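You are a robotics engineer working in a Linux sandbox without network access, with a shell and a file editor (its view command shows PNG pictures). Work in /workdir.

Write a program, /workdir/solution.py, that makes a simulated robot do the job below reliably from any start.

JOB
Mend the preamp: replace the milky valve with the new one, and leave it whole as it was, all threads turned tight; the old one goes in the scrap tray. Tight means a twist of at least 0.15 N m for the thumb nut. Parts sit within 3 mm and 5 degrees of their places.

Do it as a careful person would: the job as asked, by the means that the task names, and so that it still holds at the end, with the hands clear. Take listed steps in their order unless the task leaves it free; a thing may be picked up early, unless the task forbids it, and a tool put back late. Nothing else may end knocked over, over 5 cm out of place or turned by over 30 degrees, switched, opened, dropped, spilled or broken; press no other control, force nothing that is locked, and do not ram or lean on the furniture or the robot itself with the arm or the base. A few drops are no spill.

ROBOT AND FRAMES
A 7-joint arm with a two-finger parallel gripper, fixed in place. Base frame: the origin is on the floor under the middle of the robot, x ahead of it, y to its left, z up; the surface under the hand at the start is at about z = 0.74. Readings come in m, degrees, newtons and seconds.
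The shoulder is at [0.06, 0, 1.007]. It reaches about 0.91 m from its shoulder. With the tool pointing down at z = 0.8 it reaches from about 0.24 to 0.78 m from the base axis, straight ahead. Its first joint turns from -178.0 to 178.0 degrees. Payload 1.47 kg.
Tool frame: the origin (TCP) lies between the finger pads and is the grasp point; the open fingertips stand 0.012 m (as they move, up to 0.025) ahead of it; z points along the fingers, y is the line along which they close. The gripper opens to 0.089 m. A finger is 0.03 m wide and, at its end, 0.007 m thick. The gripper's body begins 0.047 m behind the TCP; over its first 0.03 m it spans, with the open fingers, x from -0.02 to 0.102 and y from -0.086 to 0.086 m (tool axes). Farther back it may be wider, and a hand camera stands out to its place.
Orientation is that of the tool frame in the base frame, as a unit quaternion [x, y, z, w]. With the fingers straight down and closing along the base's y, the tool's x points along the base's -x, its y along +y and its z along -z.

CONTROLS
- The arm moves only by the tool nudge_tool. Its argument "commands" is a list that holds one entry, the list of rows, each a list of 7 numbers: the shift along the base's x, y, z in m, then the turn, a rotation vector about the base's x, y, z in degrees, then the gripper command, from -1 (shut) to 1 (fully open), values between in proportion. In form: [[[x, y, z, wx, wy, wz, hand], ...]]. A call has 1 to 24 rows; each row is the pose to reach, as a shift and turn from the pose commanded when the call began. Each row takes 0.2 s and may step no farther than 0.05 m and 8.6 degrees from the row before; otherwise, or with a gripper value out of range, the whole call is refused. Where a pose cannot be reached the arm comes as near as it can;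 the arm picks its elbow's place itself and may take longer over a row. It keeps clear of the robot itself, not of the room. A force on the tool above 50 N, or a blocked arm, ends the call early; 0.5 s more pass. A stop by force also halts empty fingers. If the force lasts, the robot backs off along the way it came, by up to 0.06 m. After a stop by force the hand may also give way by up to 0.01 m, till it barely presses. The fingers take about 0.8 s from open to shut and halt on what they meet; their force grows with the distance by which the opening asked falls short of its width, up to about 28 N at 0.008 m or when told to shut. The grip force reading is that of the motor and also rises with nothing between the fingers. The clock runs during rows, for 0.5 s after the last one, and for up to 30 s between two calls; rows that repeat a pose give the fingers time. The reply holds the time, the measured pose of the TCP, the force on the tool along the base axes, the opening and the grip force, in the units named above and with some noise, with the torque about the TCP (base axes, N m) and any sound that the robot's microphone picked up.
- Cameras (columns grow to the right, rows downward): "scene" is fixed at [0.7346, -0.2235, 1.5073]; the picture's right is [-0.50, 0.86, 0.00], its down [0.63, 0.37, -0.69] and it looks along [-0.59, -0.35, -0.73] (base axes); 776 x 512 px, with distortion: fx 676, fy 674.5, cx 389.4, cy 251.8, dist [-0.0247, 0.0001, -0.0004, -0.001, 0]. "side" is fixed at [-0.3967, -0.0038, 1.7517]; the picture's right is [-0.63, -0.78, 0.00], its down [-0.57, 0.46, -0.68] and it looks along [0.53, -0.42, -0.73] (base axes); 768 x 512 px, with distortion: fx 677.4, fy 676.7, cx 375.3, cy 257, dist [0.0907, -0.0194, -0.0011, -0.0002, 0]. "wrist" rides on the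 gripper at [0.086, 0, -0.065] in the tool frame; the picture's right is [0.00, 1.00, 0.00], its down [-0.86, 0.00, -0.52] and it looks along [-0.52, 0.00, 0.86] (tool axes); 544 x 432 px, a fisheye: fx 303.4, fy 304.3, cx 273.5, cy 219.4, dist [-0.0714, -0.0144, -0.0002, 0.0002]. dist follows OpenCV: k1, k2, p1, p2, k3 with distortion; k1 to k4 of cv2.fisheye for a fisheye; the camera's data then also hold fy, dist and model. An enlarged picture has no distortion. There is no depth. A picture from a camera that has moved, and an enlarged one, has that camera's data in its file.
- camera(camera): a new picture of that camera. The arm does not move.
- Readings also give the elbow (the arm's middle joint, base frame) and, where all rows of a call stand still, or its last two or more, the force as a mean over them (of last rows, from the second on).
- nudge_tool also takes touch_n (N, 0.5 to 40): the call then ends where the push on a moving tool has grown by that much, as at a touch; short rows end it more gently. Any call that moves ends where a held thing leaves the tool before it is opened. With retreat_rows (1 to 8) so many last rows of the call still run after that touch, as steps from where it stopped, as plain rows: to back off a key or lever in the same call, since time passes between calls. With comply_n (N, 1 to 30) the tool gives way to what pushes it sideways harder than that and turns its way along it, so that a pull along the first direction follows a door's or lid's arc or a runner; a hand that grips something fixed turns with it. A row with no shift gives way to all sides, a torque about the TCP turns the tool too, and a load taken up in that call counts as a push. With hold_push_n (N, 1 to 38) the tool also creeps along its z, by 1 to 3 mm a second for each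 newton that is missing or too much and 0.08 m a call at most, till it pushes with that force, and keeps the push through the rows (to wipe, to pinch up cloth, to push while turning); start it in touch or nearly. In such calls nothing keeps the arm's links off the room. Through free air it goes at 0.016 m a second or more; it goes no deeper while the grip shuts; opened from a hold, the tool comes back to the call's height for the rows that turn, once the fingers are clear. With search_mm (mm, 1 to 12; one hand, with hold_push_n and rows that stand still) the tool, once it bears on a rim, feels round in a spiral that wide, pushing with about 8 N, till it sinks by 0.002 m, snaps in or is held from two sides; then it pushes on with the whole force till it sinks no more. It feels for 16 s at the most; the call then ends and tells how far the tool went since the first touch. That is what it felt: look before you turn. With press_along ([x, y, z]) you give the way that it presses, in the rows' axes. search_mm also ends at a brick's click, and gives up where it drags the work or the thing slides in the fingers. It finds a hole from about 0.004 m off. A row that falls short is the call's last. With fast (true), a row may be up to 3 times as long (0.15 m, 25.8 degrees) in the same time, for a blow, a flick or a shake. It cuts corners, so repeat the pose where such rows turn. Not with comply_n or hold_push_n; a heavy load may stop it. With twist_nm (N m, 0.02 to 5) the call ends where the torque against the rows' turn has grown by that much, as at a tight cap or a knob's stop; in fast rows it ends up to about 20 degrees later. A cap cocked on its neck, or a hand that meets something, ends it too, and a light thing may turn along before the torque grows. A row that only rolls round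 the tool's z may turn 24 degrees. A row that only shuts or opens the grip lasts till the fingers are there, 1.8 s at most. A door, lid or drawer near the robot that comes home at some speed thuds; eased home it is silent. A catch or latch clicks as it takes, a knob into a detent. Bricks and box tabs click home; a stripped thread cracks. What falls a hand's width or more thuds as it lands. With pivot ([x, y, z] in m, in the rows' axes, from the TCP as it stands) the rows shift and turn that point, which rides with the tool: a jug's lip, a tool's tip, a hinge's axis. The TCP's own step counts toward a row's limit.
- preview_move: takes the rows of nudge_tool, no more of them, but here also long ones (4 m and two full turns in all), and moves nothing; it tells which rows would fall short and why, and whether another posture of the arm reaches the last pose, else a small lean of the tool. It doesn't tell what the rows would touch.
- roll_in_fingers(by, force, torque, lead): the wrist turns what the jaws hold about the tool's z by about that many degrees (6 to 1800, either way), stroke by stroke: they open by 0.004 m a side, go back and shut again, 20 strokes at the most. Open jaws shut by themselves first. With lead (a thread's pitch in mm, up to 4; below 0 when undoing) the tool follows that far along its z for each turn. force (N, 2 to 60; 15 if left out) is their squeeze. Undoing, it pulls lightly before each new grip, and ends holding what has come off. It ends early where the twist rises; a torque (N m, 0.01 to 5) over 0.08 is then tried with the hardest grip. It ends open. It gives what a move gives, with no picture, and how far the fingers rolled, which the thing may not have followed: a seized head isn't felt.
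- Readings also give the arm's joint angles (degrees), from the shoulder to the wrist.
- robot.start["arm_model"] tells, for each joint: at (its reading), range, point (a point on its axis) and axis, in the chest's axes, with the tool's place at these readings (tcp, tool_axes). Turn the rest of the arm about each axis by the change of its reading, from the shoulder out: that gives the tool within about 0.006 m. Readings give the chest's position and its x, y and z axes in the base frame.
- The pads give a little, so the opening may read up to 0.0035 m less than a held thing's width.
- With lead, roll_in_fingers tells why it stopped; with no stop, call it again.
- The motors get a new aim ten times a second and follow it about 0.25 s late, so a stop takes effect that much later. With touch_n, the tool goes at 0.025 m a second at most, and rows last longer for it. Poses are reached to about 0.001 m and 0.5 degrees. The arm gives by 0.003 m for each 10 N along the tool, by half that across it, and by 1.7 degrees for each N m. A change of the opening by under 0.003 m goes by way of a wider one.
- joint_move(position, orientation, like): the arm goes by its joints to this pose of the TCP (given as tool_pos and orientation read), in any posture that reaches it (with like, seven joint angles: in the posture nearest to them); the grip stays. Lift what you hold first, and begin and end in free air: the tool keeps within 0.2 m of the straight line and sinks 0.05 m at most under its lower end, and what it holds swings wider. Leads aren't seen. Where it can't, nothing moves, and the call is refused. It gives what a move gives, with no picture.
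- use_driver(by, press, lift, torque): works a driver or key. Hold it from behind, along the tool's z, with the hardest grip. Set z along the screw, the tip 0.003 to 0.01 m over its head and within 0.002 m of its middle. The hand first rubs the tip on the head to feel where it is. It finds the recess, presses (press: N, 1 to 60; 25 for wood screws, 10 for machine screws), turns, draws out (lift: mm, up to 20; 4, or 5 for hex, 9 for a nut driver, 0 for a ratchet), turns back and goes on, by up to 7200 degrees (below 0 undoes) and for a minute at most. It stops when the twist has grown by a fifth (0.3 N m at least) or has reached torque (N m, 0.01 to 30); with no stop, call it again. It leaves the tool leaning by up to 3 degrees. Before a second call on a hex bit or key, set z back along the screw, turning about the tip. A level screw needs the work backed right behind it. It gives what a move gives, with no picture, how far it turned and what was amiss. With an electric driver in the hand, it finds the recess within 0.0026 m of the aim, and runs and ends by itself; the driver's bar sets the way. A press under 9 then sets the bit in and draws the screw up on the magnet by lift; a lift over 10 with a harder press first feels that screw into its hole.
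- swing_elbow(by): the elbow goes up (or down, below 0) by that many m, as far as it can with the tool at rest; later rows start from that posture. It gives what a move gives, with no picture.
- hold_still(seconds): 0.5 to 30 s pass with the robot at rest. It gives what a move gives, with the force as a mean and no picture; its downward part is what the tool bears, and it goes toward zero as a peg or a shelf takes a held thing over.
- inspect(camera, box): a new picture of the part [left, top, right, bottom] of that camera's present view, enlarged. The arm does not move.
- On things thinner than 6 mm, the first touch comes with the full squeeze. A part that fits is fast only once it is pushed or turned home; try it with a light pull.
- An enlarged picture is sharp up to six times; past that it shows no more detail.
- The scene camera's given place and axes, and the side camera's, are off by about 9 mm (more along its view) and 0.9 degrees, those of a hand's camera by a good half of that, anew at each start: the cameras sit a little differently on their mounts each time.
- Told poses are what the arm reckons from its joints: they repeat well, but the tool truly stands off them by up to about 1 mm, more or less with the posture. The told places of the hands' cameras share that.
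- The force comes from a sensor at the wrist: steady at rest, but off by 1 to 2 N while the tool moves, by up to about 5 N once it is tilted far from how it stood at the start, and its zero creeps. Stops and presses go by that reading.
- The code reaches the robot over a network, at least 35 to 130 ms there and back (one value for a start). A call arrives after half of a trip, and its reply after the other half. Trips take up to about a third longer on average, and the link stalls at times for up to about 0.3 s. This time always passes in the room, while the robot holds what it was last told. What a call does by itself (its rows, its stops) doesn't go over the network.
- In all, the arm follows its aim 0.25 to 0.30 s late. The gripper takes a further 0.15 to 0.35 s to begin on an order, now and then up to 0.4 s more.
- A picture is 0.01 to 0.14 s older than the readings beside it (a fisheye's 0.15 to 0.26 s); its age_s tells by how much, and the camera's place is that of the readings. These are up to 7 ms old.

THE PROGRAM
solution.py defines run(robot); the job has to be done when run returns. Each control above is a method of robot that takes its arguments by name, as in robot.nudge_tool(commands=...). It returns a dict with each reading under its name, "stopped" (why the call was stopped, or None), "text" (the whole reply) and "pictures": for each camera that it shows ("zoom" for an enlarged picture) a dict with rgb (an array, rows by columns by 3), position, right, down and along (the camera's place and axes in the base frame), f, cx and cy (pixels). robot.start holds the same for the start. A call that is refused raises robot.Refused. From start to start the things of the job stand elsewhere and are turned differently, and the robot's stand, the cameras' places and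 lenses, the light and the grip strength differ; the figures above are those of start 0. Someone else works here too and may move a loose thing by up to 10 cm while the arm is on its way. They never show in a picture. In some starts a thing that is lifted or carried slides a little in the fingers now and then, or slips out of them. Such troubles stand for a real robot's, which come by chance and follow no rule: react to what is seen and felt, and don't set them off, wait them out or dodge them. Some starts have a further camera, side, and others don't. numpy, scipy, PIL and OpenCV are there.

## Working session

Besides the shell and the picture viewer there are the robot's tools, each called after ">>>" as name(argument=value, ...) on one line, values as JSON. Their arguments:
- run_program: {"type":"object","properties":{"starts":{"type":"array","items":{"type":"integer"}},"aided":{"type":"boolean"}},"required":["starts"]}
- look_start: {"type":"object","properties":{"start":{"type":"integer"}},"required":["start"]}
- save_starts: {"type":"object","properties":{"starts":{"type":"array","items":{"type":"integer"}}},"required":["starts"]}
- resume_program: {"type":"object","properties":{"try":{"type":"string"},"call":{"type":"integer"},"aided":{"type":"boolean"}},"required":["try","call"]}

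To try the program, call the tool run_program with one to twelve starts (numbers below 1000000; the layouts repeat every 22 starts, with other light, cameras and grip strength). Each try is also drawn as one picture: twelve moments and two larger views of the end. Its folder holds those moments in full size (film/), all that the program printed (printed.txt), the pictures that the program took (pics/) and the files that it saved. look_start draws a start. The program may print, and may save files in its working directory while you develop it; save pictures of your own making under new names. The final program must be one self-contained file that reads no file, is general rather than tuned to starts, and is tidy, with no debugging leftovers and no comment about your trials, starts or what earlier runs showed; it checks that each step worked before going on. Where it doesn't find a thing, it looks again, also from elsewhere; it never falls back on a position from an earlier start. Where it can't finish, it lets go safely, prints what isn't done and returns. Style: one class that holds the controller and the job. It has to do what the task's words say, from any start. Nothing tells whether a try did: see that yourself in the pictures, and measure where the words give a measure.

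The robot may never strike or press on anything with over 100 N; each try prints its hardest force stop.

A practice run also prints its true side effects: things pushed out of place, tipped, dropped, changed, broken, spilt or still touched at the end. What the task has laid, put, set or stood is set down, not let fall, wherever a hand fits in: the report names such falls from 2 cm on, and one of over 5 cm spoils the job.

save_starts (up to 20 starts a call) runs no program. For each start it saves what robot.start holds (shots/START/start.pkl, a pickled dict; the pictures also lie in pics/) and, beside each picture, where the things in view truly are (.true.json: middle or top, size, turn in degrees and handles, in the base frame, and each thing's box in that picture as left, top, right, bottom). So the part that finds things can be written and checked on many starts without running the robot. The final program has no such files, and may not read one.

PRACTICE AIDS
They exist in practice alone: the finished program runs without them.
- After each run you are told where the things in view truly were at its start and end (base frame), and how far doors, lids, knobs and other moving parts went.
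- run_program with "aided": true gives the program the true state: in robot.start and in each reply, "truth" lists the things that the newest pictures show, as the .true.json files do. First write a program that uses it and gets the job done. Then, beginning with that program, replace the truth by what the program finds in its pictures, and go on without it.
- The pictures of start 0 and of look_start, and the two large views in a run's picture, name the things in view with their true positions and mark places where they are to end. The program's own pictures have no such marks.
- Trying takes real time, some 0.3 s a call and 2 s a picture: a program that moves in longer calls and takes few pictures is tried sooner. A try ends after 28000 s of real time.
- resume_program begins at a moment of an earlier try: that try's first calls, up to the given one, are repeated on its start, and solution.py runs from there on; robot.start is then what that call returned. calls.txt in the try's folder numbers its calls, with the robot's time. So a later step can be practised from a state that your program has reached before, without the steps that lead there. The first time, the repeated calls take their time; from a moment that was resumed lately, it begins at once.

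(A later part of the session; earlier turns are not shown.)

View /workdir/w/scenes1.png

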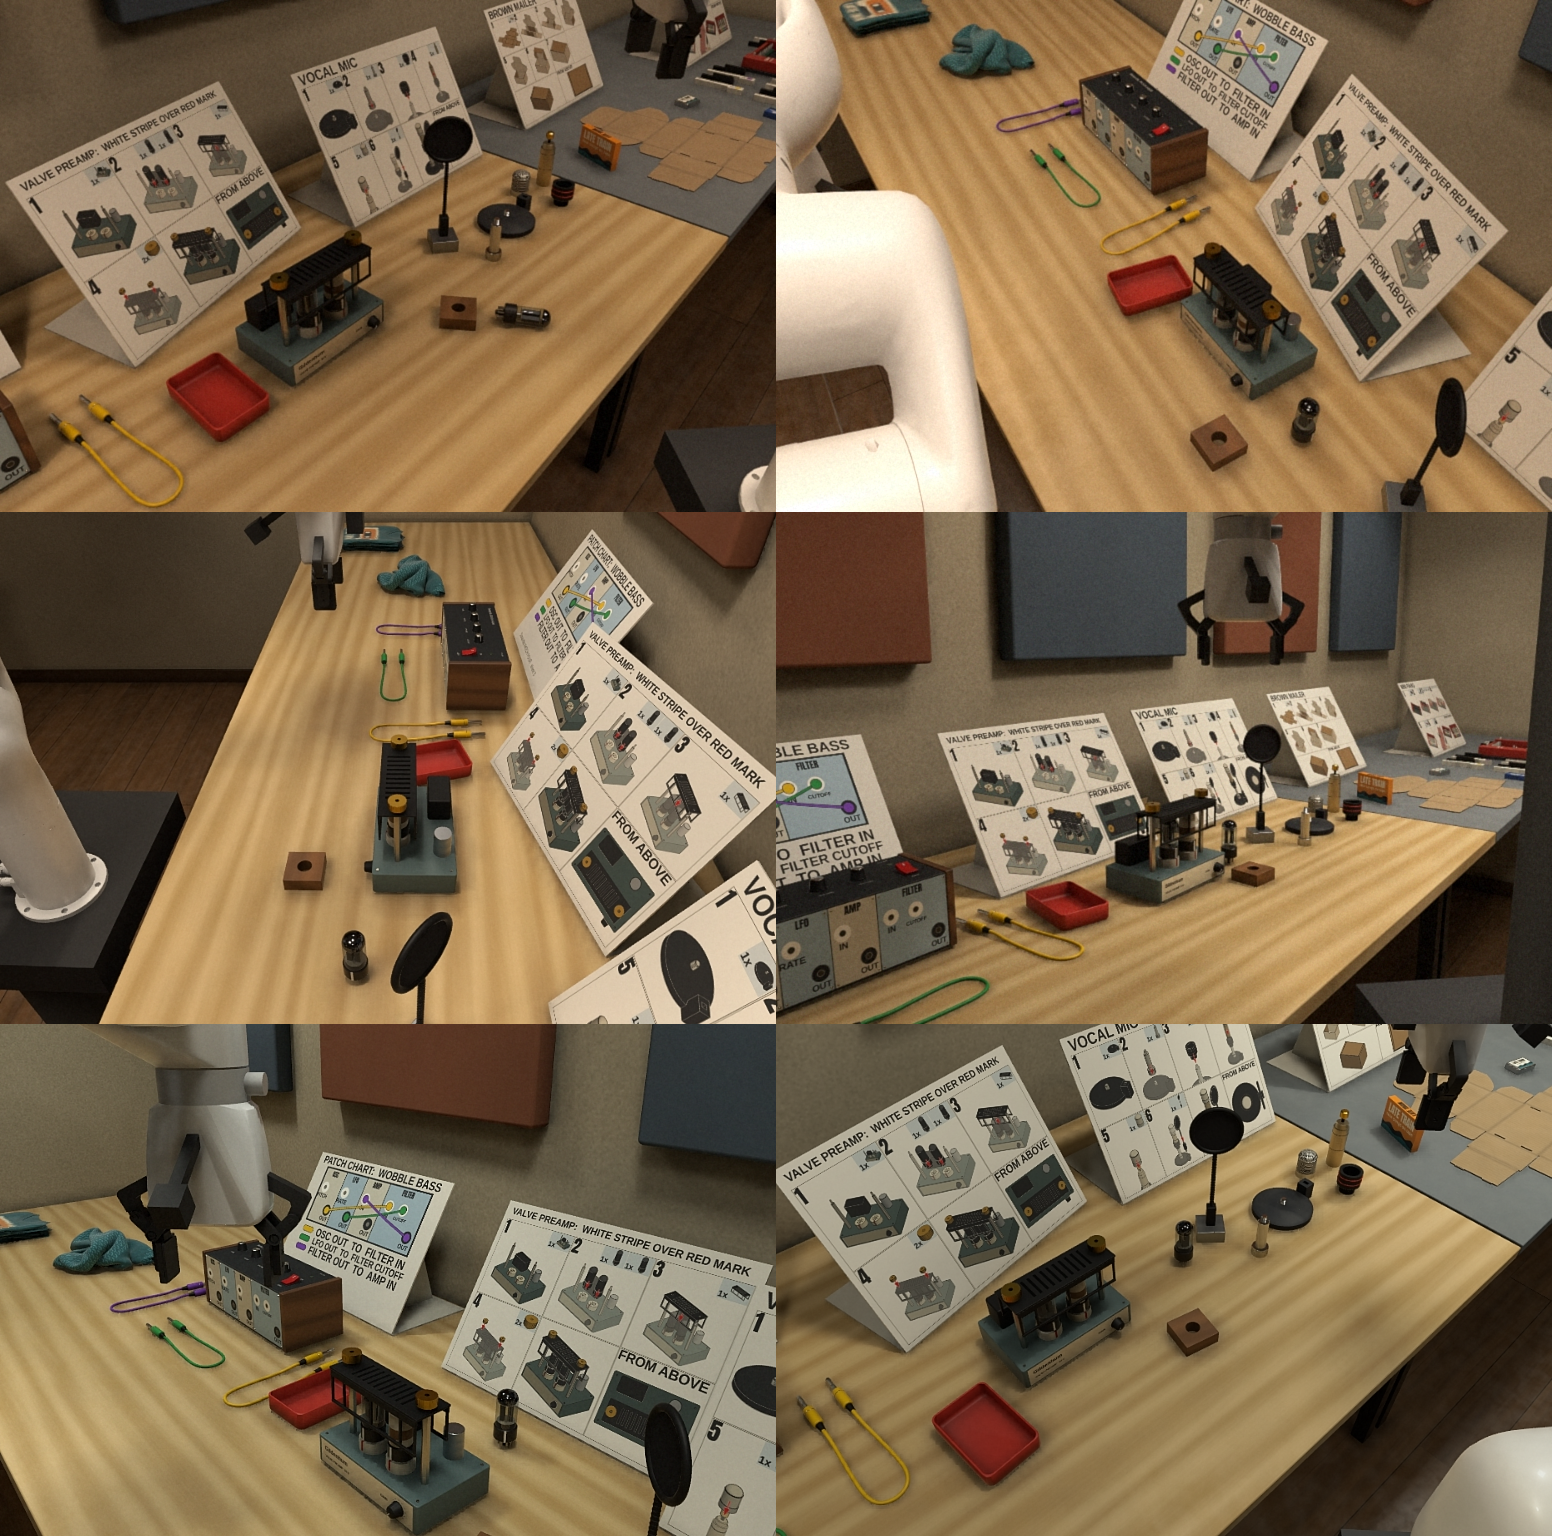

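```bash
cd /workdir; cat > w/base.py <<'EOF'
import numpy as np, cv2, pickle
from scipy.spatial.transform import Rotation as Rot

def rz(d): return Rot.from_euler('z', d, degrees=True).as_matrix()
def ry(d): return Rot.from_euler('y', d, degrees=True).as_matrix()
def rx(d): return Rot.from_euler('x', d, degrees=True).as_matrix()
DOWN = np.diag([-1., 1., -1.])
def down(yaw, pitch=0): return rz(yaw) @ ry(pitch) @ DOWN
CAM = np.array([0.086, 0, -0.065]); CAMDIR = np.array([-0.5175, 0, 0.8557])

class A:
    def __init__(s, robot):
        s.r = robot; s.last = robot.start; s.g = 1.0; s.n = 0
        s.truth = {}
        s.take(robot.start)
    def take(s, o, show=False):
        s.last = o
        for t in o.get('truth', []) or []:
            s.truth.setdefault('_all', []).append(t)
        if show: print(o['text'].replace('\n', ' | '))
        return o
    @property
    def p(s): return np.array(s.last['tool_pos'])
    @property
    def R(s): return Rot.from_quat(s.last['orientation']).as_matrix()
    def go(s, p=None, R=None, g=None, step=0.045, astep=8.0, hold=0, show=False, **kw):
        p = s.p if p is None else np.array(p, float); R = s.R if R is None else R
        if g is not None: s.g = g
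        while True:
            d = p - s.p; w = Rot.from_matrix(R @ s.R.T).as_rotvec(degrees=True)
            n = max(1, int(np.ceil(max(np.linalg.norm(d)/step, np.linalg.norm(w)/astep))))
            rows = [[*(d*k/n), *(w*k/n), s.g] for k in range(1, n+1)]
            rows += [rows[-1]]*hold
            o = s.take(s.r.nudge_tool(commands=[[list(map(float, r)) for r in rows[:24]]], **kw), show)
            if n <= 24 or o['stopped']: return o
    def snap(s, name, cam='wrist', box=None):
        o = s.r.camera(camera=cam) if box is None else s.r.inspect(camera=cam, box=[int(b) for b in box])
        pic = o['pictures'][cam if box is None else 'zoom']
        cv2.imwrite(name + '.png', pic['rgb'][:, :, ::-1])
        pickle.dump((pic, {k: v for k, v in o.items() if k != 'pictures'}), open(name + '.pkl', 'wb'))
        return pic
    def look(s, target, yaw, pitch, dist):
        R = down(yaw, pitch)
        c = np.array(target) - R @ CAMDIR * dist
        return s.go(c - R @ CAM, R, hold=1)
EOF
cat w/base.py > solution.py; cat >> solution.py <<'EOF'

def run(robot):
    a = A(robot)
    print([m for m in dir(robot) if not m.startswith('_')])
    print(robot.start.keys()); print(robot.start['truth'])
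    a.snap('card', 'scene', [40, 10, 370, 350])
    a.snap('pre', 'scene', [320, 180, 490, 370])
    a.go([0.2, -0.35, 1.05], down(-90), show=True)
    print(a.last.keys(), a.last.get('pictures', {}).keys())
    a.snap('w0')
    a.look([0.195, -0.506, 0.85], -90, 0, 0.2); a.snap('w1'); a.snap('w1z', box=[136, 108, 408, 324])
    print(a.last['text'])
    a.go([0.195, -0.55, 1.05], down(-90, -20), show=True); a.snap('w2')
    a.look([0.195, -0.506, 0.85], -90, 30, 0.25); a.snap('w3');  a.snap('w3z', box=[136, 108, 408, 324])
    print(a.last['text'])
    a.go([0.077, -0.345, 1.0], down(-90), show=True)
    for i, y in enumerate([-90, -45, 0, -135, -180]):
        a.go([0.077, -0.345, 0.87], down(y), show=True, hold=1); a.snap(f'v{i}'); a.snap(f'v{i}z', box=[200, 170, 344, 314])
EOF
```

```text
(no output)
```

>>> run_program(starts=[0], aided=true)

```text
start 0: the program ran to its end; ended at 20 s after 28 calls; force stops 0; side effects: none; picture: runs/003_start0/film.png
truly, at the start (base frame, m): valve guard middle [0.195, -0.506, 0.859], turned -180.0 degrees; thumb nut middle [0.263, -0.506, 0.892], turned -180.0 degrees; thumb nut middle [0.127, -0.506, 0.892], turned -180.0 degrees; valve middle [0.221, -0.506, 0.828], turned -180.0 degrees; new valve middle [0.077, -0.345, 0.782], turned 108.0 degrees; milky valve middle [0.169, -0.506, 0.828], turned -180.0 degrees; scrap tray top [0.385, -0.537, 0.744], turned -167.0 degrees
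truly, at the end (base frame, m): valve guard middle [0.195, -0.506, 0.859], turned -180.0 degrees; thumb nut middle [0.263, -0.506, 0.892], turned -180.0 degrees; thumb nut middle [0.127, -0.506, 0.892], turned -180.0 degrees; valve middle [0.221, -0.506, 0.828], turned -180.0 degrees; new valve middle [0.077, -0.345, 0.782], turned 108.0 degrees; milky valve middle [0.169, -0.506, 0.828], turned -180.0 degrees; scrap tray top [0.385, -0.537, 0.744], turned -167.0 degrees; preamp gain knob middle [0.131, -0.463, 0.764], turned to -140.0 degrees (shut -140.0, open 140.0); valve holder middle [-0.007, -0.445, 0.751], turned -149.0 degrees; valve preamp middle [0.195, -0.53, 0.817], turned -180.0 degrees; stand stem middle [-0.16, -0.445, 0.78], turned 180.0 degrees; pop shield middle [-0.13, -0.535, 0.869], turned -130.0 degrees; shield holder middle [-0.13, -0.535, 0.752], turned -130.0 degrees; scrap tray middle [0.385, -0.537, 0.754], turned -167.0 degrees; stand base middle [-0.278, -0.49, 0.758], turned -180.0 degrees
truly, parts that move: preamp gain knob turns from -140 (shut) to 140 (open) degrees: -140 at the start, -140 to -140 on the way, -140 at the end
0001, 1.0071] | chest axes: [[1.0, 0.0, 0.0], [0.0, 1.0, 0.0], [0.0, 0.0, 1.0]]
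clock: 10.7 | tool_pos: [0.0773, -0.3447, 0.8708] | orientation: [0.706, 0.708, 0.002, -0.002] | ft_force: [0.0, 0.0, 0.1] | moment: [0.01, -0.02, 0.0] | opening: 0.0888 | grip_force: 0.0 | joint angles: [-150.2, -32.4, 62.3, 148.1, 35.6, 54.4, 154.9] | elbow: [0.2011, 0.027, 1.268] | joints allow a turn about the tool's z of: [40.0, -360.0] | chest position: [-0.0001, -0.0001, 1.0071] | chest axes: [[1.0, 0.0, 0.0], [0.0, 1.0, 0.0], [0.0, 0.0, 1.0]]
clock: 12.8 | tool_pos: [0.0768, -0.3456, 0.8689] | orientation: [0.384, 0.923, 0.001, -0.002] | ft_force: [0.0, 0.1, 0.2] | moment: [-0.01, -0.01, 0.0] | opening: 0.0888 | grip_force: 0.1 | joint angles: [-142.3, -25.9, 55.3, 149.0, 27.7, 50.0, 116.6] | elbow: [0.166, 0.027, 1.2841] | joints allow a turn about the tool's z of: [80.0, -310.0] | chest position: [-0.0001, -0.0001, 1.0071] | chest axes: [[1.0, 0.0, 0.0], [0.0, 1.0, 0.0], [0.0, 0.0, 1.0]]
clock: 15.0 | tool_pos: [0.0771, -0.3448, 0.8703] | orientation: [-0.001, 1.0, -0.002, 0.002] | ft_force: [0.1, -0.1, 0.3] | moment: [0.02, 0.03, 0.0] | opening: 0.0888 | grip_force: 0.0 | joint angles: [-133.0, -22.2, 46.0, 149.8, 21.8, 48.0, 75.8] | elbow: [0.1399, 0.0308, 1.2919] | joints allow a turn about the tool's z of: [130.0, -270.0] | chest position: [-0.0001, -0.0001, 1.0071] | chest axes: [[1.0, 0.0, 0.0], [0.0, 1.0, 0.0], [0.0, 0.0, 1.0]]
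clock: 19.3 | tool_pos: [0.0766, -0.3449, 0.8699] | orientation: [0.924, 0.382, -0.001, 0.0] | ft_force: [0.0, 0.1, 0.1] | moment: [-0.01, 0.0, 0.0] | opening: 0.0888 | grip_force: 0.0 | joint angles: [-174.1, -79.7, 71.7, 143.7, 69.2, 92.1, 175.2] | elbow: [0.349, -0.0201, 1.076] | joints allow a turn about the tool's z of: [0.0, -360.0] | chest position: [-0.0001, -0.0001, 1.0071] | chest axes: [[1.0, 0.0, 0.0], [0.0, 1.0, 0.0], [0.0, 0.0, 1.0]]
clock: 20.2 | tool_pos: [0.0765, -0.3445, 0.8703] | orientation: [0.928, 0.371, 0.0, 0.001] | ft_force: [-0.1, 0.2, -0.2] | moment: [-0.04, -0.01, 0.0] | opening: 0.0888 | grip_force: 0.1 | joint angles: [-175.4, -83.5, 71.1, 143.5, 70.9, 95.7, 175.4] | elbow: [0.3521, -0.0259, 1.0571] | out of reach, approached as far as the arm can: row 1 (row 1: joint 1, 7 at its end (1 is at the shoulder); short by 0.001 m and 6.0 degrees) | joints allow a turn about the tool's z of: [0.0, -360.0] | chest position: [-0.0001, -0.0001, 1.0071] | chest axes: [[1.0, 0.0, 0.0], [0.0, 1.0, 0.0], [0.0, 0.0, 1.0]]
```

```bash
cd /workdir; ls -R runs | head -80; cat runs/003_start0/printed.txt | head -50; cat runs/003_start0/calls.txt | cut -c1-200 | head -10; ls
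```

```text
runs:
003_start0

runs/003_start0:
calls.txt
card.pkl
card.png
film
film.png
pics
pre.pkl
pre.png
printed.txt
solution.py
v0.pkl
v0.png
v0z.pkl
v0z.png
v1.pkl
v1.png
v1z.pkl
v1z.png
v2.pkl
v2.png
v2z.pkl
v2z.png
v3.pkl
v3.png
v3z.pkl
v3z.png
v4.pkl
v4.png
v4z.pkl
v4z.png
w0.pkl
w0.png
w1.pkl
w1.png
w1z.pkl
w1z.png
w2.pkl
w2.png
w3.pkl
w3.png
w3z.pkl
w3z.png

runs/003_start0/film:
00_0s.png
01_0s.png
02_6s.png
03_6s.png
04_6s.png
05_13s.png
06_13s.png
07_19s.png
08_19s.png
09_19s.png
10_20s.png
11_20s.png

runs/003_start0/pics:
000_scene.json
000_scene.png
000_side.json
000_side.png
000_wrist.json
000_wrist.png
001_zoom.json
001_zoom.png
002_zoom.json
002_zoom.png
004_wrist.json
004_wrist.png
006_wrist.json
006_wrist.png
007_zoom.json
007_zoom.png
010_wrist.json
010_wrist.png
['Refused', 'start']
dict_keys(['stopped', 'text', 'clock', 'tool_pos', 'orientation', 'ft_force', 'moment', 'opening', 'grip_force', 'joint angles', 'elbow', 'chest position', 'chest axes', 'truth', 'pictures', 'arm_model'])
[{'name': 'valve guard', 'centre': [0.195, -0.506, 0.859], 'size': [0.16, 0.052, 0.049], 'yaw': -180.0, 'tilt': 0, 'foot_top_z': [0.835, 0.884]}, {'name': 'thumb nut', 'centre': [0.263, -0.506, 0.892], 'size': [0.025, 0.024, 0.016], 'yaw': -180.0, 'tilt': 0, 'foot_top_z': [0.884, 0.9]}, {'name': 'thumb nut', 'centre': [0.127, -0.506, 0.892], 'size': [0.025, 0.024, 0.016], 'yaw': -180.0, 'tilt': 0, 'foot_top_z': [0.884, 0.9]}, {'name': 'valve', 'centre': [0.221, -0.506, 0.828], 'size': [0.032, 0.031, 0.085], 'yaw': -180.0, 'tilt': 0, 'foot_top_z': [0.786, 0.871]}, {'name': 'new valve', 'centre': [0.077, -0.345, 0.782], 'size': [0.032, 0.031, 0.085], 'yaw': 108.0, 'tilt': 0, 'foot_top_z': [0.74, 0.825]}, {'name': 'milky valve', 'centre': [0.169, -0.506, 0.828], 'size':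 [0.032, 0.031, 0.085], 'yaw': -180.0, 'tilt': 0, 'foot_top_z': [0.786, 0.871]}, {'name': 'scrap tray', 'top': [0.385, -0.537, 0.744], 'size': [0.076, 0.116], 'yaw': -167.0}]
clock: 3.3 | tool_pos: [0.2007, -0.3496, 1.0497] | orientation: [0.708, 0.706, 0.0, -0.001] | ft_force: [-0.3, 0.1, 0.2] | moment: [-0.01, -0.03, 0.0] | opening: 0.0888 | grip_force: 0.0 | joint angles: [-136.6, -37.4, 51.3, 121.4, 28.4, 85.0, 175.5] | elbow: [0.1989, 0.0751, 1.2601] | joints allow a turn about the tool's z of: [20.0, -360.0] | chest position: [-0.0001, -0.0001, 1.0071] | chest axes: [[1.0, 0.0, 0.0], [0.0, 1.0, 0.0], [0.0, 0.0, 1.0]]
dict_keys(['stopped', 'text', 'clock', 'tool_pos', 'orientation', 'ft_force', 'moment', 'opening', 'grip_force', 'joint angles', 'elbow', "joints allow a turn about the tool's z of", 'chest position', 'chest axes', 'truth', 'pictures']) dict_keys([])
clock: 4.8
tool_pos: [0.1955, -0.4655, 0.9716]
orientation: [0.705, 0.709, -0.001, 0.001]
ft_force: [-0.1, 0.4, 0.2]
moment: [-0.06, -0.01, -0.02]
opening: 0.0888
grip_force: 0.1
joint angles: [-175.3, -25.8, 90.9, 111.8, 27.6, 69.8, 175.3]
elbow: [0.192, -0.042, 1.27]
out of reach, approached as far as the arm can: row 4 (row 4: joint 1, 7 at its end (1 is at the shoulder); short by 0.027 m and 0.0 degrees)
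joints allow a turn about the tool's z of: [0.0, -350.0]
chest position: [-0.0001, -0.0001, 1.0071]
chest axes: [[1.0, -0.0001, 0.0], [0.0001, 1.0, 0.0], [0.0, 0.0, 1.0]]
clock: 6.3 | tool_pos: [0.1948, -0.5498, 1.0498] | orientation: [0.697, 0.696, -0.122, 0.125] | ft_force: [0.1, 0.1, 0.0] | moment: [-0.01, 0.01, 0.0] | opening: 0.0888 | grip_force: 0.0 | joint angles: [-175.8, -25.9, 88.8, 106.2, 28.7, 56.0, 175.2] | elbow: [0.1911, -0.043, 1.2709] | joints allow a turn about the tool's z of: [0.0, 0.0] | chest position: [-0.0001, -0.0001, 1.0071] | chest axes: [[1.0, 0.0, 0.0], [0.0, 1.0, 0.0], [0.0, 0.0, 1.0]]
clock: 7.2
tool_pos: [0.195, -0.5496, 1.0494]
orientation: [0.697, 0.696, -0.122, 0.125]
ft_force: [0.0, 0.0, 0.0]
moment: [0.0, 0.0, 0.01]
opening: 0.0888
grip_force: 0.1
joint angles: [-175.7, -25.9, 88.7, 106.3, 28.7, 55.9, 175.2]
elbow: [0.1911, -0.043, 1.2709]
out of reach, approached as far as the arm can: row 1 (row 1: joint 1, 7 at its end (1 is at the shoulder); short by 0.007 m and 7.0 degrees)
joints allow a turn about the tool's z of: [0.0, -360.0]
chest position: [-0.0001, -0.0001, 1.0071]
chest axes: [[1.0, 0.0, 0.0], [0.0, 1.0, 0.0], [0.0, 0.0, 1.0]]
clock: 9.3 | tool_pos: [0.0769, -0.3445, 1.0003] | orientation: [0.707, 0.708, -0.004, 0.003] | ft_force: [0.0, -0.1, 0.2] | moment: [0.01, -0.01, 0.0] | opening: 0.0888 | grip_force: 0.1 | joint angles: [-146.5, -41.3, 46.7, 134.6, 29.5, 77.6, 155.3] | elbow: [0.2201, 0.06, 1.2511] | joints allow a turn about the tool's z of: [40.0, -360.0] | chest position: [-0.0001, -0.0001, 1.0071] | chest axes: [[1.0, 0.0, 0.0], [0.0, 1.0, 0.0], [0.0, 0.0, 1.0]]
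clock: 10.7 | tool_pos: [0.0773, -0.3447, 0.8708] | orientation: [0.706, 0.708, 0.002, -0.002] | ft_force: [0.0, 0.0, 0.1] | moment: [0.01, -0.02, 0.0] | opening: 0.0888 | grip_force: 0.0 | joint angles: [-150.2, -32.4, 62.3, 148.1, 35.6, 54.4, 154.9] | elbow: [0.2011, 0.027, 1.268] | joints allow a turn about the tool's z of: [40.0, -360.0] | chest position: [-0.0001, -0.0001, 1.0071] | chest axes: [[1.0, 0.0, 0.0], [0.0, 1.0, 0.0], [0.0, 0.0, 1.0]]
clock: 12.8 | tool_pos: [0.0768, -0.3456, 0.8689] | orientation: [0.384, 0.923, 0.001, -0.002] | ft_force: [0.0, 0.1, 0.2] | moment: [-0.01, -0.01, 0.0] | opening: 0.0888 | grip_force: 0.1 | joint angles: [-142.3, -25.9, 55.3, 149.0, 27.7, 50.0, 116.6] | elbow: [0.166, 0.027, 1.2841] | joints allow a turn about the tool's z of: [80.0, -310.0] | chest position: [-0.0001, -0.0001, 1.0071] | chest axes: [[1.0, 0.0, 0.0], [0.0, 1.0, 0.0], [0.0, 0.0, 1.0]]
clock: 15.0 | tool_pos: [0.0771, -0.3448, 0.8703] | orientation: [-0.001, 1.0, -0.002, 0.002] | ft_force: [0.1, -0.1, 0.3] | moment: [0.02, 0.03, 0.0] | opening: 0.0888 | grip_force: 0.0 | joint angles: [-133.0, -22.2, 46.0, 149.8, 21.8, 48.0, 75.8] | elbow: [0.1399, 0.0308, 1.2919] | joints allow a turn about the tool's z of: [130.0, -270.0] | chest position: [-0.0001, -0.0001, 1.0071] | chest axes: [[1.0, 0.0, 0.0], [0.0, 1.0, 0.0], [0.0, 0.0, 1.0]]
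clock: 19.3 | tool_pos: [0.0766, -0.3449, 0.8699] | orientation: [0.924, 0.382, -0.001, 0.0] | ft_force: [0.0, 0.1, 0.1] | moment: [-0.01, 0.0, 0.0] | opening: 0.0888 | grip_force: 0.0 | joint angles: [-174.1, -79.7, 71.7, 143.7, 69.2, 92.1, 175.2] | elbow: [0.349, -0.0201, 1.076] | joints allow a turn about the tool's z of: [0.0, -360.0] | chest position: [-0.0001, -0.0001, 1.0071] | chest axes: [[1.0, 0.0, 0.0], [0.0, 1.0, 0.0], [0.0, 0.0, 1.0]]
clock: 20.2 | tool_pos: [0.0765, -0.3445, 0.8703] | orientation: [0.928, 0.371, 0.0, 0.001] | ft_force: [-0.1, 0.2, -0.2] | moment: [-0.04, -0.01, 0.0] | opening: 0.0888 | grip_force: 0.1 | joint angles: [-175.4, -83.5, 71.1, 143.5, 70.9, 95.7, 175.4] | elbow: [0.3521, -0.0259, 1.0571] | out of reach, approached as far as the arm can: row 1 (row 1: joint 1, 7 at its end (1 is at the shoulder); short by 0.001 m and 6.0 degrees) | joints allow a turn about the tool's z of: [0.0, -360.0] | chest position: [-0.0001, -0.0001, 1.0071] | chest axes: [[1.0, 0.0, 0.0], [0.0, 1.0, 0.0], [0.0, 0.0, 1.0]]
1 0.1 s inspect
2 0.2 s inspect
3 3.3 s nudge_tool
4 3.4 s camera
5 4.8 s nudge_tool
6 4.8 s camera
7 4.9 s inspect
8 6.3 s nudge_tool
9 6.4 s camera
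10 7.2 s nudge_tool
pics
runs
shots
solution.py
start0
w
```

View /workdir/runs/003_start0/film.png

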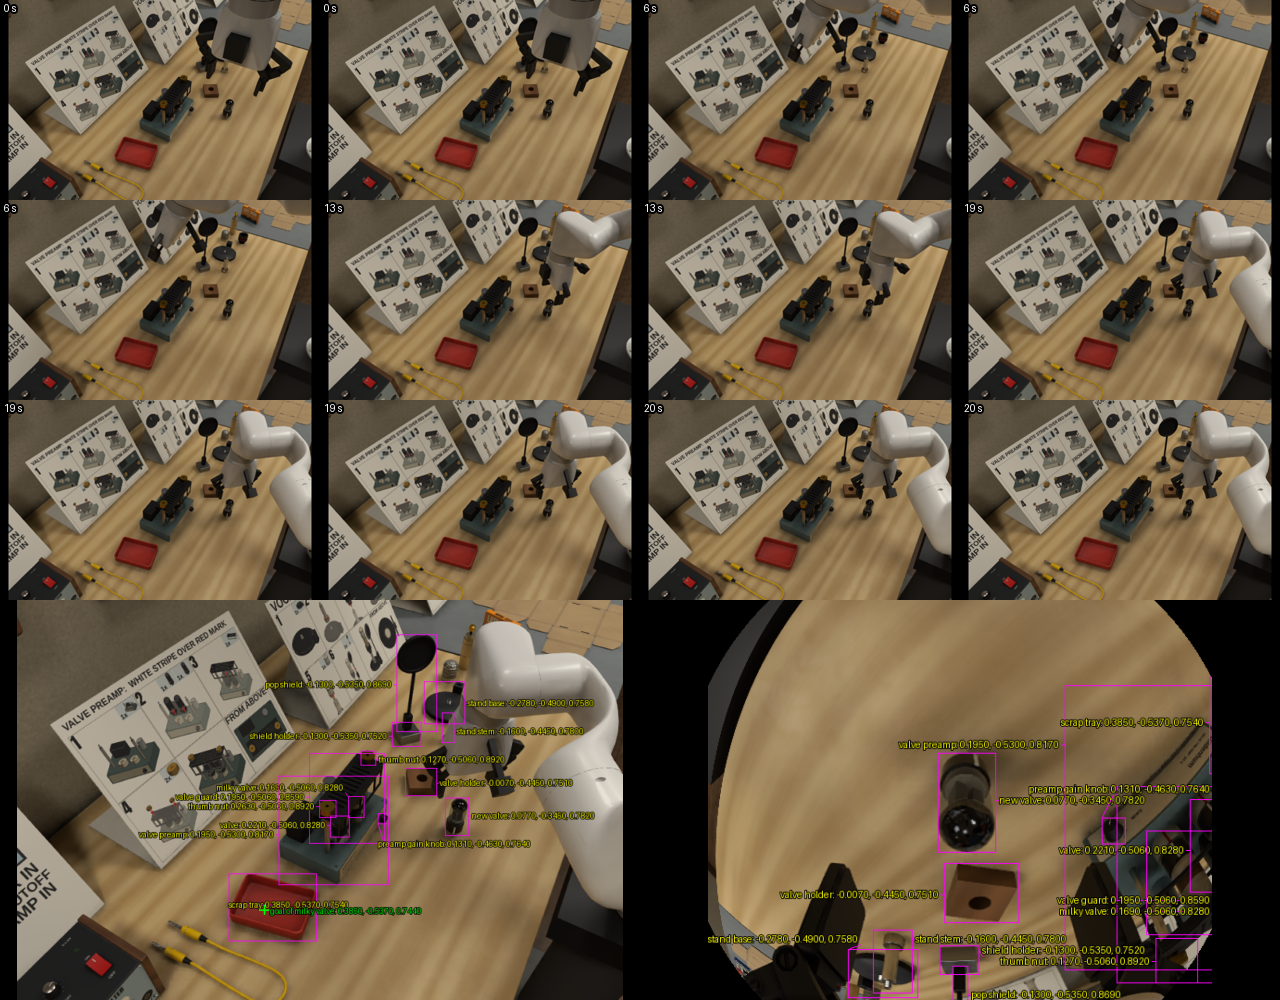

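```bash
cd /workdir; cat > w/mont.py <<'EOF'
import sys
from PIL import Image, ImageDraw
def mont(out, files, cols=3, w=None):
    ims=[Image.open(f).convert('RGB') for f in files]
    if w: ims=[i.resize((w,int(i.height*w/i.width)),Image.LANCZOS) for i in ims]
    W=max(i.width for i in ims);H=max(i.height for i in ims)
    m=Image.new('RGB',(W*min(cols,len(ims)),H*((len(ims)+cols-1)//cols)))
    for k,i in enumerate(ims):
        m.paste(i,((k%cols)*W,(k//cols)*H)); ImageDraw.Draw(m).text(((k%cols)*W+3,(k//cols)*H+3),'/'.join(files[k].split('/')[-2:]),fill=(255,255,0))
    m.save(out); print(m.size)
if __name__=='__main__':
    mont(sys.argv[1],sys.argv[4:],int(sys.argv[2]),int(sys.argv[3]) or None)
EOF
cd runs/003_start0; python3 -c "
from PIL import Image
for f in ['card','pre','w1z','v0z']: print(Image.open(f+'.png').size)
import pickle
print({k:v for k,v in pickle.load(open('v0z.pkl','rb'))[0].items() if k!='rgb'})
print({k:v for k,v in pickle.load(open('v0.pkl','rb'))[0].items() if k!='rgb'})
"; python3 ../../w/mont.py ../../w/m.png 3 544 w0.png w1.png w1z.png w2.png w3z.png v0.png v0z.png v1z.png v2z.png
```

```text
(776, 513)
(776, 513)
(544, 544)
(544, 544)
{'position': array([ 0.0766, -0.2586,  0.9351]), 'right': array([ 1.0e+00,  3.6e-03, -2.0e-04]), 'down': array([ 0.0032, -0.8578,  0.5139]), 'along': array([ 0.0018, -0.5139, -0.8578]), 'f': 1072.5, 'cx': 277.8, 'cy': 183.8, 'age_s': 0.202}
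{'position': array([ 0.0766, -0.2586,  0.9351]), 'right': array([ 1.0e+00,  3.6e-03, -1.0e-04]), 'down': array([ 0.0032, -0.858 ,  0.5136]), 'along': array([ 0.0018, -0.5136, -0.858 ]), 'f': 303.4, 'cx': 273.5, 'cy': 219.4, 'fy': 304.3, 'dist': array([-0.0714, -0.0144, -0.0002,  0.0002]), 'model': 'fisheye', 'age_s': 0.212}
(1632, 1632)
```

View /workdir/w/m.png

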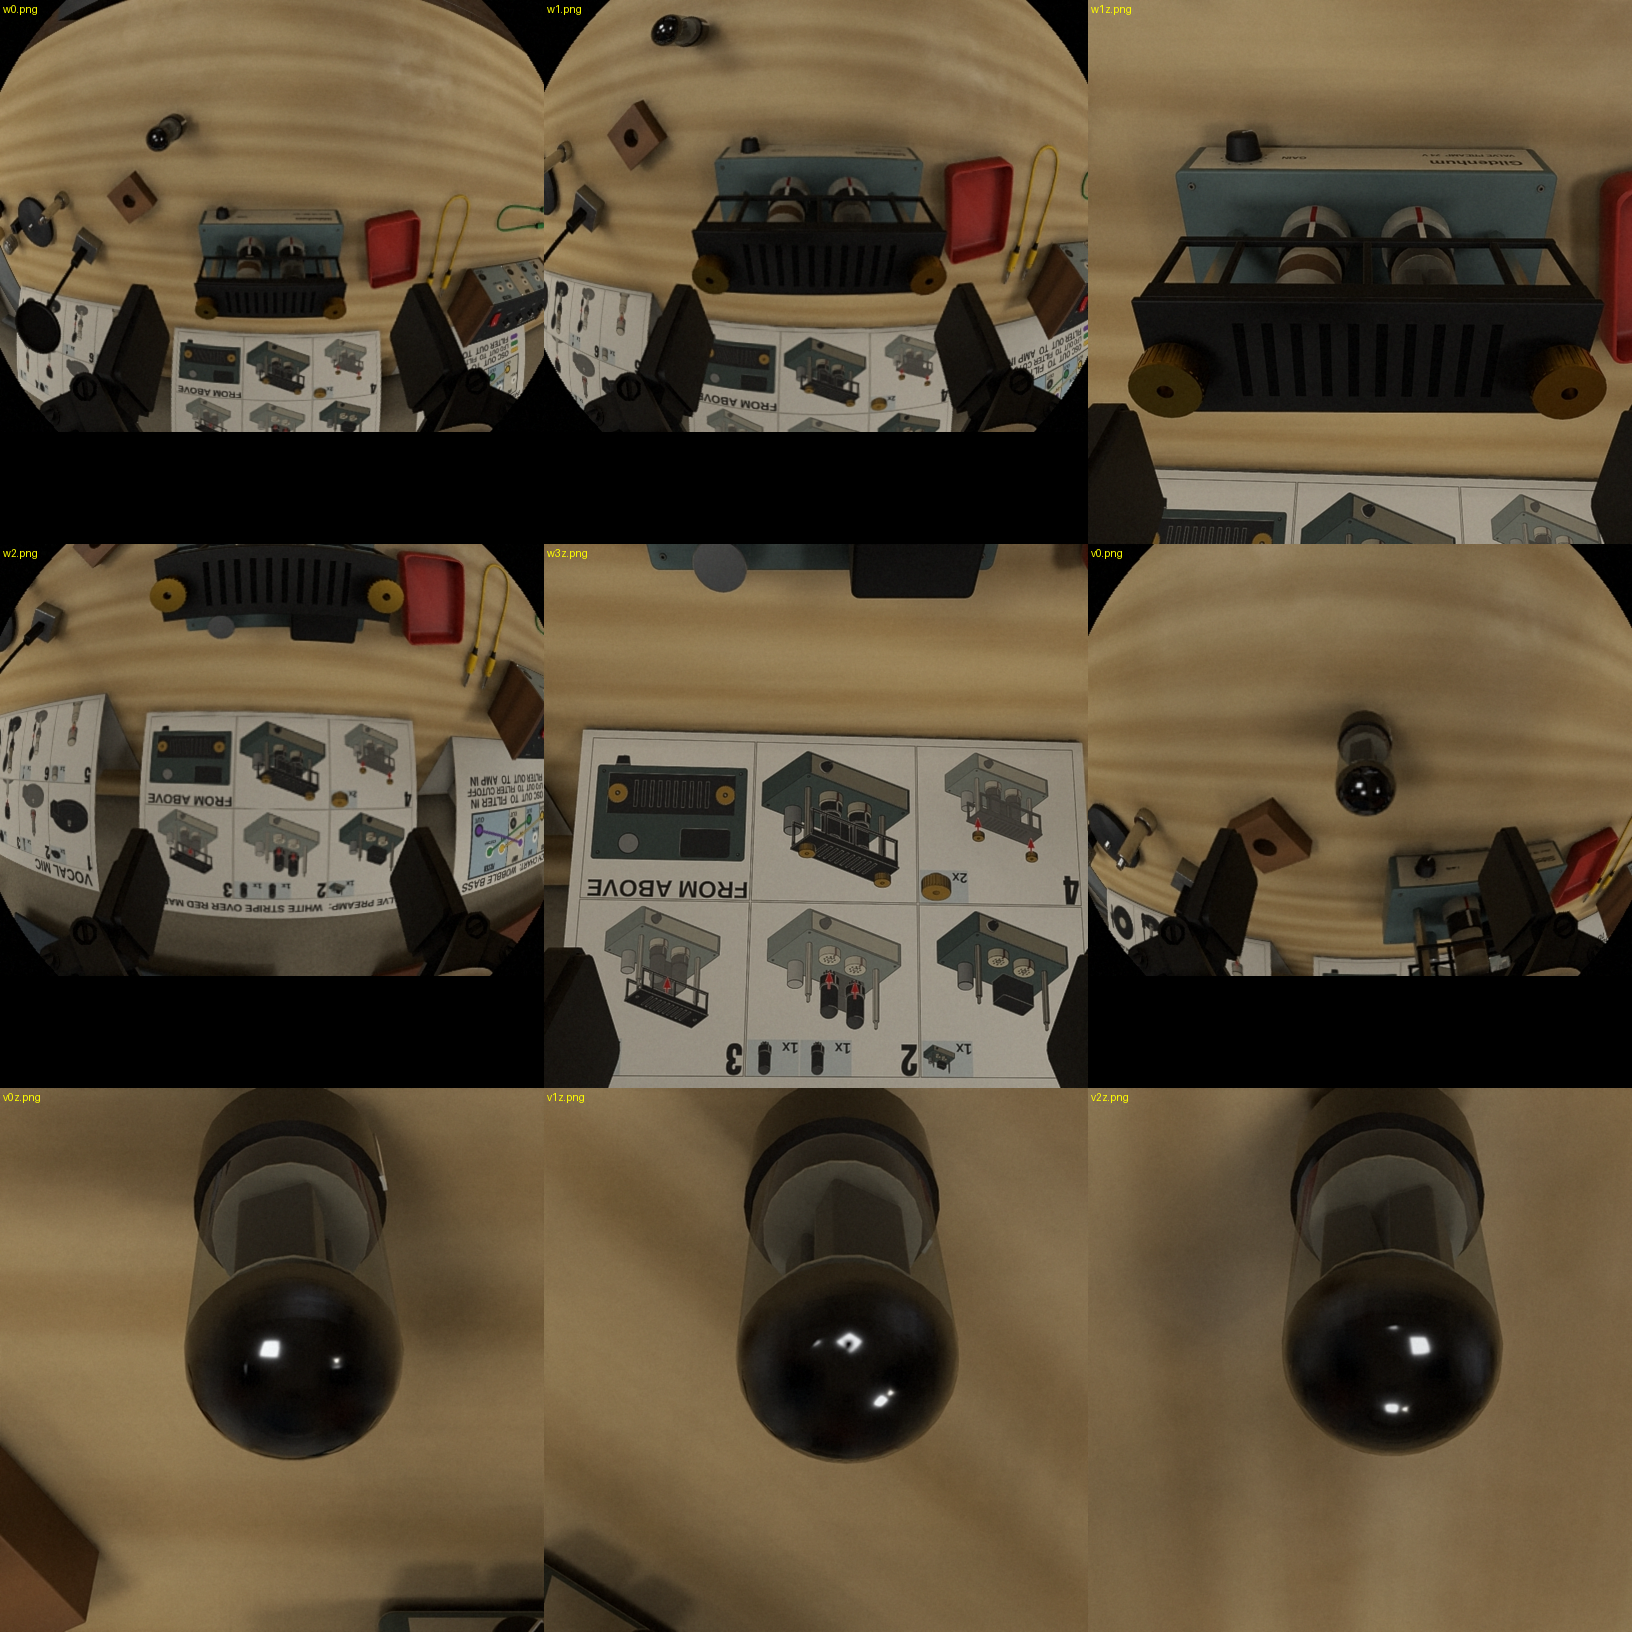

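View /workdir/runs/003_start0/card.png

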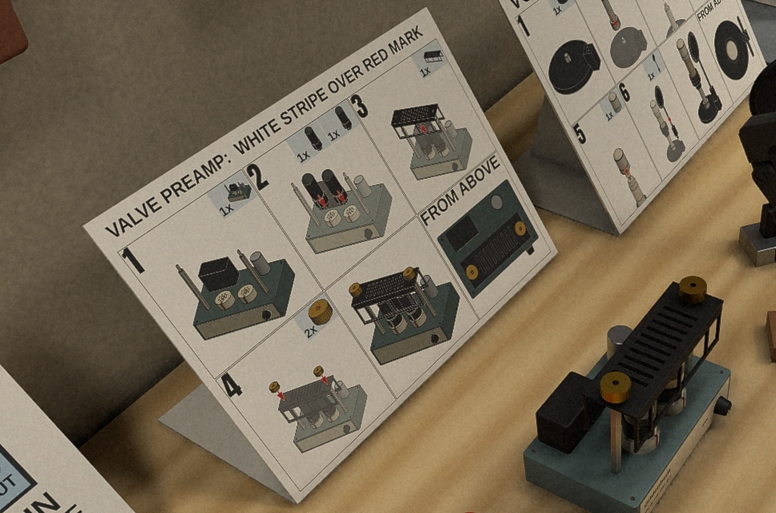

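```bash
cd /workdir; cat > w/base.py <<'EOF'
import numpy as np, cv2, pickle
from scipy.spatial.transform import Rotation as Rot

def rz(d): return Rot.from_euler('z', d, degrees=True).as_matrix()
def ry(d): return Rot.from_euler('y', d, degrees=True).as_matrix()
def rx(d): return Rot.from_euler('x', d, degrees=True).as_matrix()
DOWN = np.diag([-1., 1., -1.])
def down(yaw, pitch=0): return rz(yaw) @ ry(pitch) @ DOWN
CAM = np.array([0.086, 0, -0.065]); CAMDIR = np.array([-0.5175, 0, 0.8557])
def wrap(a): return (a + 180) % 360 - 180
def grip(w): return float(np.clip(2 * w / 0.089 - 1, -1, 1))
SKIP = ('chest', 'elbow', 'joints allow')
class A:
    def __init__(s, robot, g=1.0):
        s.r = robot; s.last = robot.start; s.g = g; s.n = 0
        s.take(robot.start); s.sync()
    def sync(s): s.cp, s.cR = s.p, s.R
    def take(s, o, show=''):
        s.last = o
        if 'truth' in o: s.truth = o['truth']
        if show:
            R = s.R; h = np.degrees(np.arctan2(-R[1, 0], -R[0, 0]))
            print(show, f'h={h:.1f} z=({R[0,2]:.3f},{R[1,2]:.3f})', ' | '.join(l for l in o['text'].split('\n') if not l.startswith(SKIP + ('orient',))), '| STOP ' + str(o['stopped']) if o['stopped'] else '')
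        return o
    def tr(s, *names):
        s.take(s.r.camera(camera='wrist'))
        for t in s.truth:
            if any(n == t['name'] for n in names): print('    TRUE', t['name'], t.get('centre'), t.get('yaw'), t.get('tilt'), t.get('foot_top_z'))
    @property
    def p(s): return np.array(s.last['tool_pos'])
    @property
    def R(s): return Rot.from_quat(s.last['orientation']).as_matrix()
    def go(s, p=None, R=None, g=None, step=0.045, astep=8.0, hold=0, show='', **kw):
        p = s.cp if p is None else np.array(p, float); R = s.cR if R is None else R
        if g is not None: s.g = g
        while True:
            d = p - s.cp; w = Rot.from_matrix(R @ s.cR.T).as_rotvec(degrees=True)
            n = max(1, int(np.ceil(max(np.linalg.norm(d)/step, np.linalg.norm(w)/astep))))
            rows = [[*(d*k/n), *(w*k/n), s.g] for k in range(1, n+1)]
            rows += [rows[-1]]*hold
            rows = rows[:24]
            o = s.take(s.r.nudge_tool(commands=[[list(map(float, r)) for r in rows]], **kw), show)
            s.cp = s.cp + rows[-1][:3]; s.cR = Rot.from_rotvec(rows[-1][3:6], degrees=True).as_matrix() @ s.cR
            if o['stopped'] or 'out of reach' in o['text'] or 'hold_push_n' in kw: s.sync(); return o
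            if n <= 24: return o
    def up(s, dz, **kw): return s.go(s.cp + [0, 0, dz], **kw)
    def jm(s, p, h, pitch=0, show=''):
        az = np.degrees(np.arctan2(p[1], p[0] - 0.06))
        R = down(h, pitch)
        o = s.take(s.r.joint_move(position=list(map(float, p)), orientation=list(map(float, Rot.from_matrix(R).as_quat())), like=[float(az), 0, 0, 100, 0, 90, float(wrap(180 + az - h))]), show)
        s.cp, s.cR = np.array(p, float), R
    def roll(s, **kw):
        o = s.take(s.r.roll_in_fingers(**kw), 'roll ' + str(kw)); s.sync(); return o
    def snap(s, name, cam='wrist', box=None):
        o = s.r.camera(camera=cam) if box is None else s.r.inspect(camera=cam, box=[int(b) for b in box])
        pic = o['pictures'][cam if box is None else 'zoom']
        cv2.imwrite(name + '.png', pic['rgb'][:, :, ::-1])
        pickle.dump((pic, {k: v for k, v in o.items() if k != 'pictures'}), open(name + '.pkl', 'wb'))
        return pic
    def zoom(s, name, cam, X, half):
        pic = s.r.camera(camera=cam)['pictures'][cam]
        d = np.array(X) - pic['position']; x, y, z = d @ pic['right'], d @ pic['down'], d @ pic['along']
        k = np.arctan2(np.hypot(x, y), z) / np.hypot(x, y) if cam == 'wrist' else 1 / z
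        u, v = pic['cx'] + pic['f'] * x * k, pic['cy'] + pic['f'] * y * k
        return s.snap(name, cam, [max(0, u - half), max(0, v - half), u + half, v + half])
EOF
cat w/base.py > solution.py; cat >> solution.py <<'EOF'

def run(robot):
    a = A(robot)
    G = np.array([0.195, -0.506, 0]); yaw = -180
    L = lambda x, y, z: G + rz(yaw) @ [x, y, z]
    a.jm(L(-0.068, 0, 1.05), yaw + 180, show='jm')
    a.go(hold=2, show='still')
    a.go(L(-0.068, 0, 0.93), g=grip(0.04), show='above')
    a.go(hold=2, show='still')
    a.snap('n0')
    a.go(L(-0.068, 0, 0.905), step=0.01, show='down', touch_n=3)
    a.snap('n1'); a.zoom('n1s', 'scene', L(-0.068, 0, 0.91), 60)
    a.go(g=-1, show='shut')
    a.snap('n2'); a.zoom('n2s', 'scene', L(-0.068, 0, 0.91), 60)
    a.tr('thumb nut')
    for i in range(6):
        o = a.roll(by=-360, lead=-1.0, force=30)
        a.tr('thumb nut')
        if o['opening'] < 0.026: break
    a.snap('n3')
    a.g = -1
    a.up(0.03, step=0.005, show='lift', touch_n=5)
    a.tr('thumb nut'); a.snap('n4'); a.zoom('n4z', 'wrist', L(-0.068, 0, 0.9), 70); a.zoom('n4s', 'scene', L(-0.068, 0, 0.91), 60)
EOF
```

```text
(no output)
```

>>> run_program(starts=[0], aided=true)

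```text
start 0: the program ran to its end; ended at 220 s after 34 calls; force stops 0; side effects: guard nut is still touched; picture: runs/004_start0/film.png
truly, at the start (base frame, m): valve guard middle [0.195, -0.506, 0.859], turned -180.0 degrees; thumb nut middle [0.263, -0.506, 0.892], turned -180.0 degrees; thumb nut middle [0.127, -0.506, 0.892], turned -180.0 degrees; valve middle [0.221, -0.506, 0.828], turned -180.0 degrees; new valve middle [0.077, -0.345, 0.782], turned 108.0 degrees; milky valve middle [0.169, -0.506, 0.828], turned -180.0 degrees; scrap tray top [0.385, -0.537, 0.744], turned -167.0 degrees
truly, at the end (base frame, m): valve guard middle [0.195, -0.506, 0.859], turned -180.0 degrees; thumb nut middle [0.263, -0.506, 0.933], turned -178.0 degrees; thumb nut middle [0.127, -0.506, 0.892], turned -180.0 degrees; valve middle [0.221, -0.506, 0.828], turned -180.0 degrees; new valve middle [0.077, -0.345, 0.782], turned 108.0 degrees; milky valve middle [0.169, -0.506, 0.828], turned -180.0 degrees; scrap tray top [0.385, -0.537, 0.744], turned -167.0 degrees; valve preamp middle [0.195, -0.53, 0.817], turned -180.0 degrees; preamp gain knob middle [0.131, -0.463, 0.764], turned to -140.0 degrees (shut -140.0, open 140.0); scrap tray middle [0.385, -0.537, 0.754], turned -167.0 degrees; yellow synth lead middle [0.501, -0.515, 0.743]; yellow synth plug middle [0.488, -0.633, 0.747], turned -176.0 degrees; valve holder middle [-0.007, -0.445, 0.751], turned -149.0 degrees; yellow synth plug middle [0.53, -0.631, 0.747], turned -176.0 degrees; leaflet middle [0.205, -0.843, 0.873], turned 178.0 degrees; red power switch middle [0.622, -0.641, 0.856], turned to -14.0 degrees (shut -14.0, open 14.0)
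truly, parts that move: preamp gain knob turns from -140 (shut) to 140 (open) degrees: -140 at the start, -140 to -140 on the way, -140 at the end; red power switch turns from -14 (shut) to 14 (open) degrees: -14 at the start, -14 to -14 on the way, -14 at the end
 | strokes: 4 
    TRUE thumb nut [0.263, -0.506, 0.894] -180.0 0 [0.886, 0.902]
    TRUE thumb nut [0.127, -0.506, 0.892] -180.0 0 [0.884, 0.9]
roll {'by': -360, 'lead': -1.0, 'force': 30} h=-179.8 z=(0.008,0.004) clock: 109.0 | tool_pos: [0.2625, -0.506, 0.9114] | ft_force: [0.1, -0.4, 0.4] | mean force: [0.07, -0.24, 0.3] | moment: [0.06, 0.0, 0.01] | opening: 0.0355 | grip_force: 0.0 | joint angles: [-87.1, 18.3, 21.0, 104.2, -7.0, 58.8, -63.8] | fingers rolled: -360.0 | strokes: 4 
    TRUE thumb nut [0.263, -0.506, 0.894] -180.0 0 [0.886, 0.902]
    TRUE thumb nut [0.127, -0.506, 0.892] -180.0 0 [0.884, 0.9]
roll {'by': -360, 'lead': -1.0, 'force': 30} h=-179.2 z=(0.012,0.010) clock: 145.5 | tool_pos: [0.2629, -0.506, 0.9122] | ft_force: [0.1, 0.0, 0.1] | mean force: [-0.02, 0.01, 0.19] | moment: [0.01, 0.02, 0.0] | opening: 0.0355 | grip_force: 0.1 | joint angles: [-87.5, 18.5, 21.3, 103.8, -6.7, 59.4, -64.5] | fingers rolled: -360.0 | strokes: 4 
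    TRUE thumb nut [0.263, -0.506, 0.895] -179.0 0 [0.887, 0.903]
    TRUE thumb nut [0.127, -0.506, 0.892] -180.0 0 [0.884, 0.9]
roll {'by': -360, 'lead': -1.0, 'force': 30} h=-179.0 z=(0.012,0.018) clock: 182.5 | tool_pos: [0.2629, -0.5061, 0.9129] | ft_force: [-0.1, 0.0, 0.2] | mean force: [-0.13, -0.04, 0.05] | moment: [0.0, 0.0, 0.0] | opening: 0.0355 | grip_force: 0.1 | joint angles: [-88.1, 18.9, 22.0, 103.2, -6.8, 60.1, -64.7] | fingers rolled: -360.0 | strokes: 4 
    TRUE thumb nut [0.263, -0.506, 0.896] -179.0 0 [0.888, 0.904]
    TRUE thumb nut [0.127, -0.506, 0.892] -180.0 0 [0.884, 0.9]
roll {'by': -360, 'lead': -1.0, 'force': 30} h=-178.5 z=(0.020,0.028) clock: 217.0 | tool_pos: [0.2632, -0.5066, 0.9194] | ft_force: [0.1, -0.1, -0.3] | moment: [0.02, 0.01, 0.01] | opening: 0.0236 | grip_force: 27.2 | joint angles: [-88.4, 18.9, 22.3, 102.1, -6.1, 61.6, -65.7] | fingers rolled: -360.0 | strokes: 4 | stopped: it has come off its thread and is still held | STOP it has come off its thread and is still held
    TRUE thumb nut [0.263, -0.506, 0.903] -178.0 0 [0.895, 0.911]
    TRUE thumb nut [0.127, -0.506, 0.892] -180.0 0 [0.884, 0.9]
lift h=-178.5 z=(0.020,0.028) clock: 219.2 | tool_pos: [0.2629, -0.5065, 0.9496] | ft_force: [-0.2, 0.0, -0.3] | moment: [0.0, -0.02, 0.0] | opening: 0.0236 | grip_force: 28.0 | joint angles: [-88.3, 17.2, 22.2, 99.2, -5.1, 66.0, -66.3] 
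    TRUE thumb nut [0.263, -0.506, 0.933] -178.0 0 [0.925, 0.941]
    TRUE thumb nut [0.127, -0.506, 0.892] -180.0 0 [0.884, 0.9]
```

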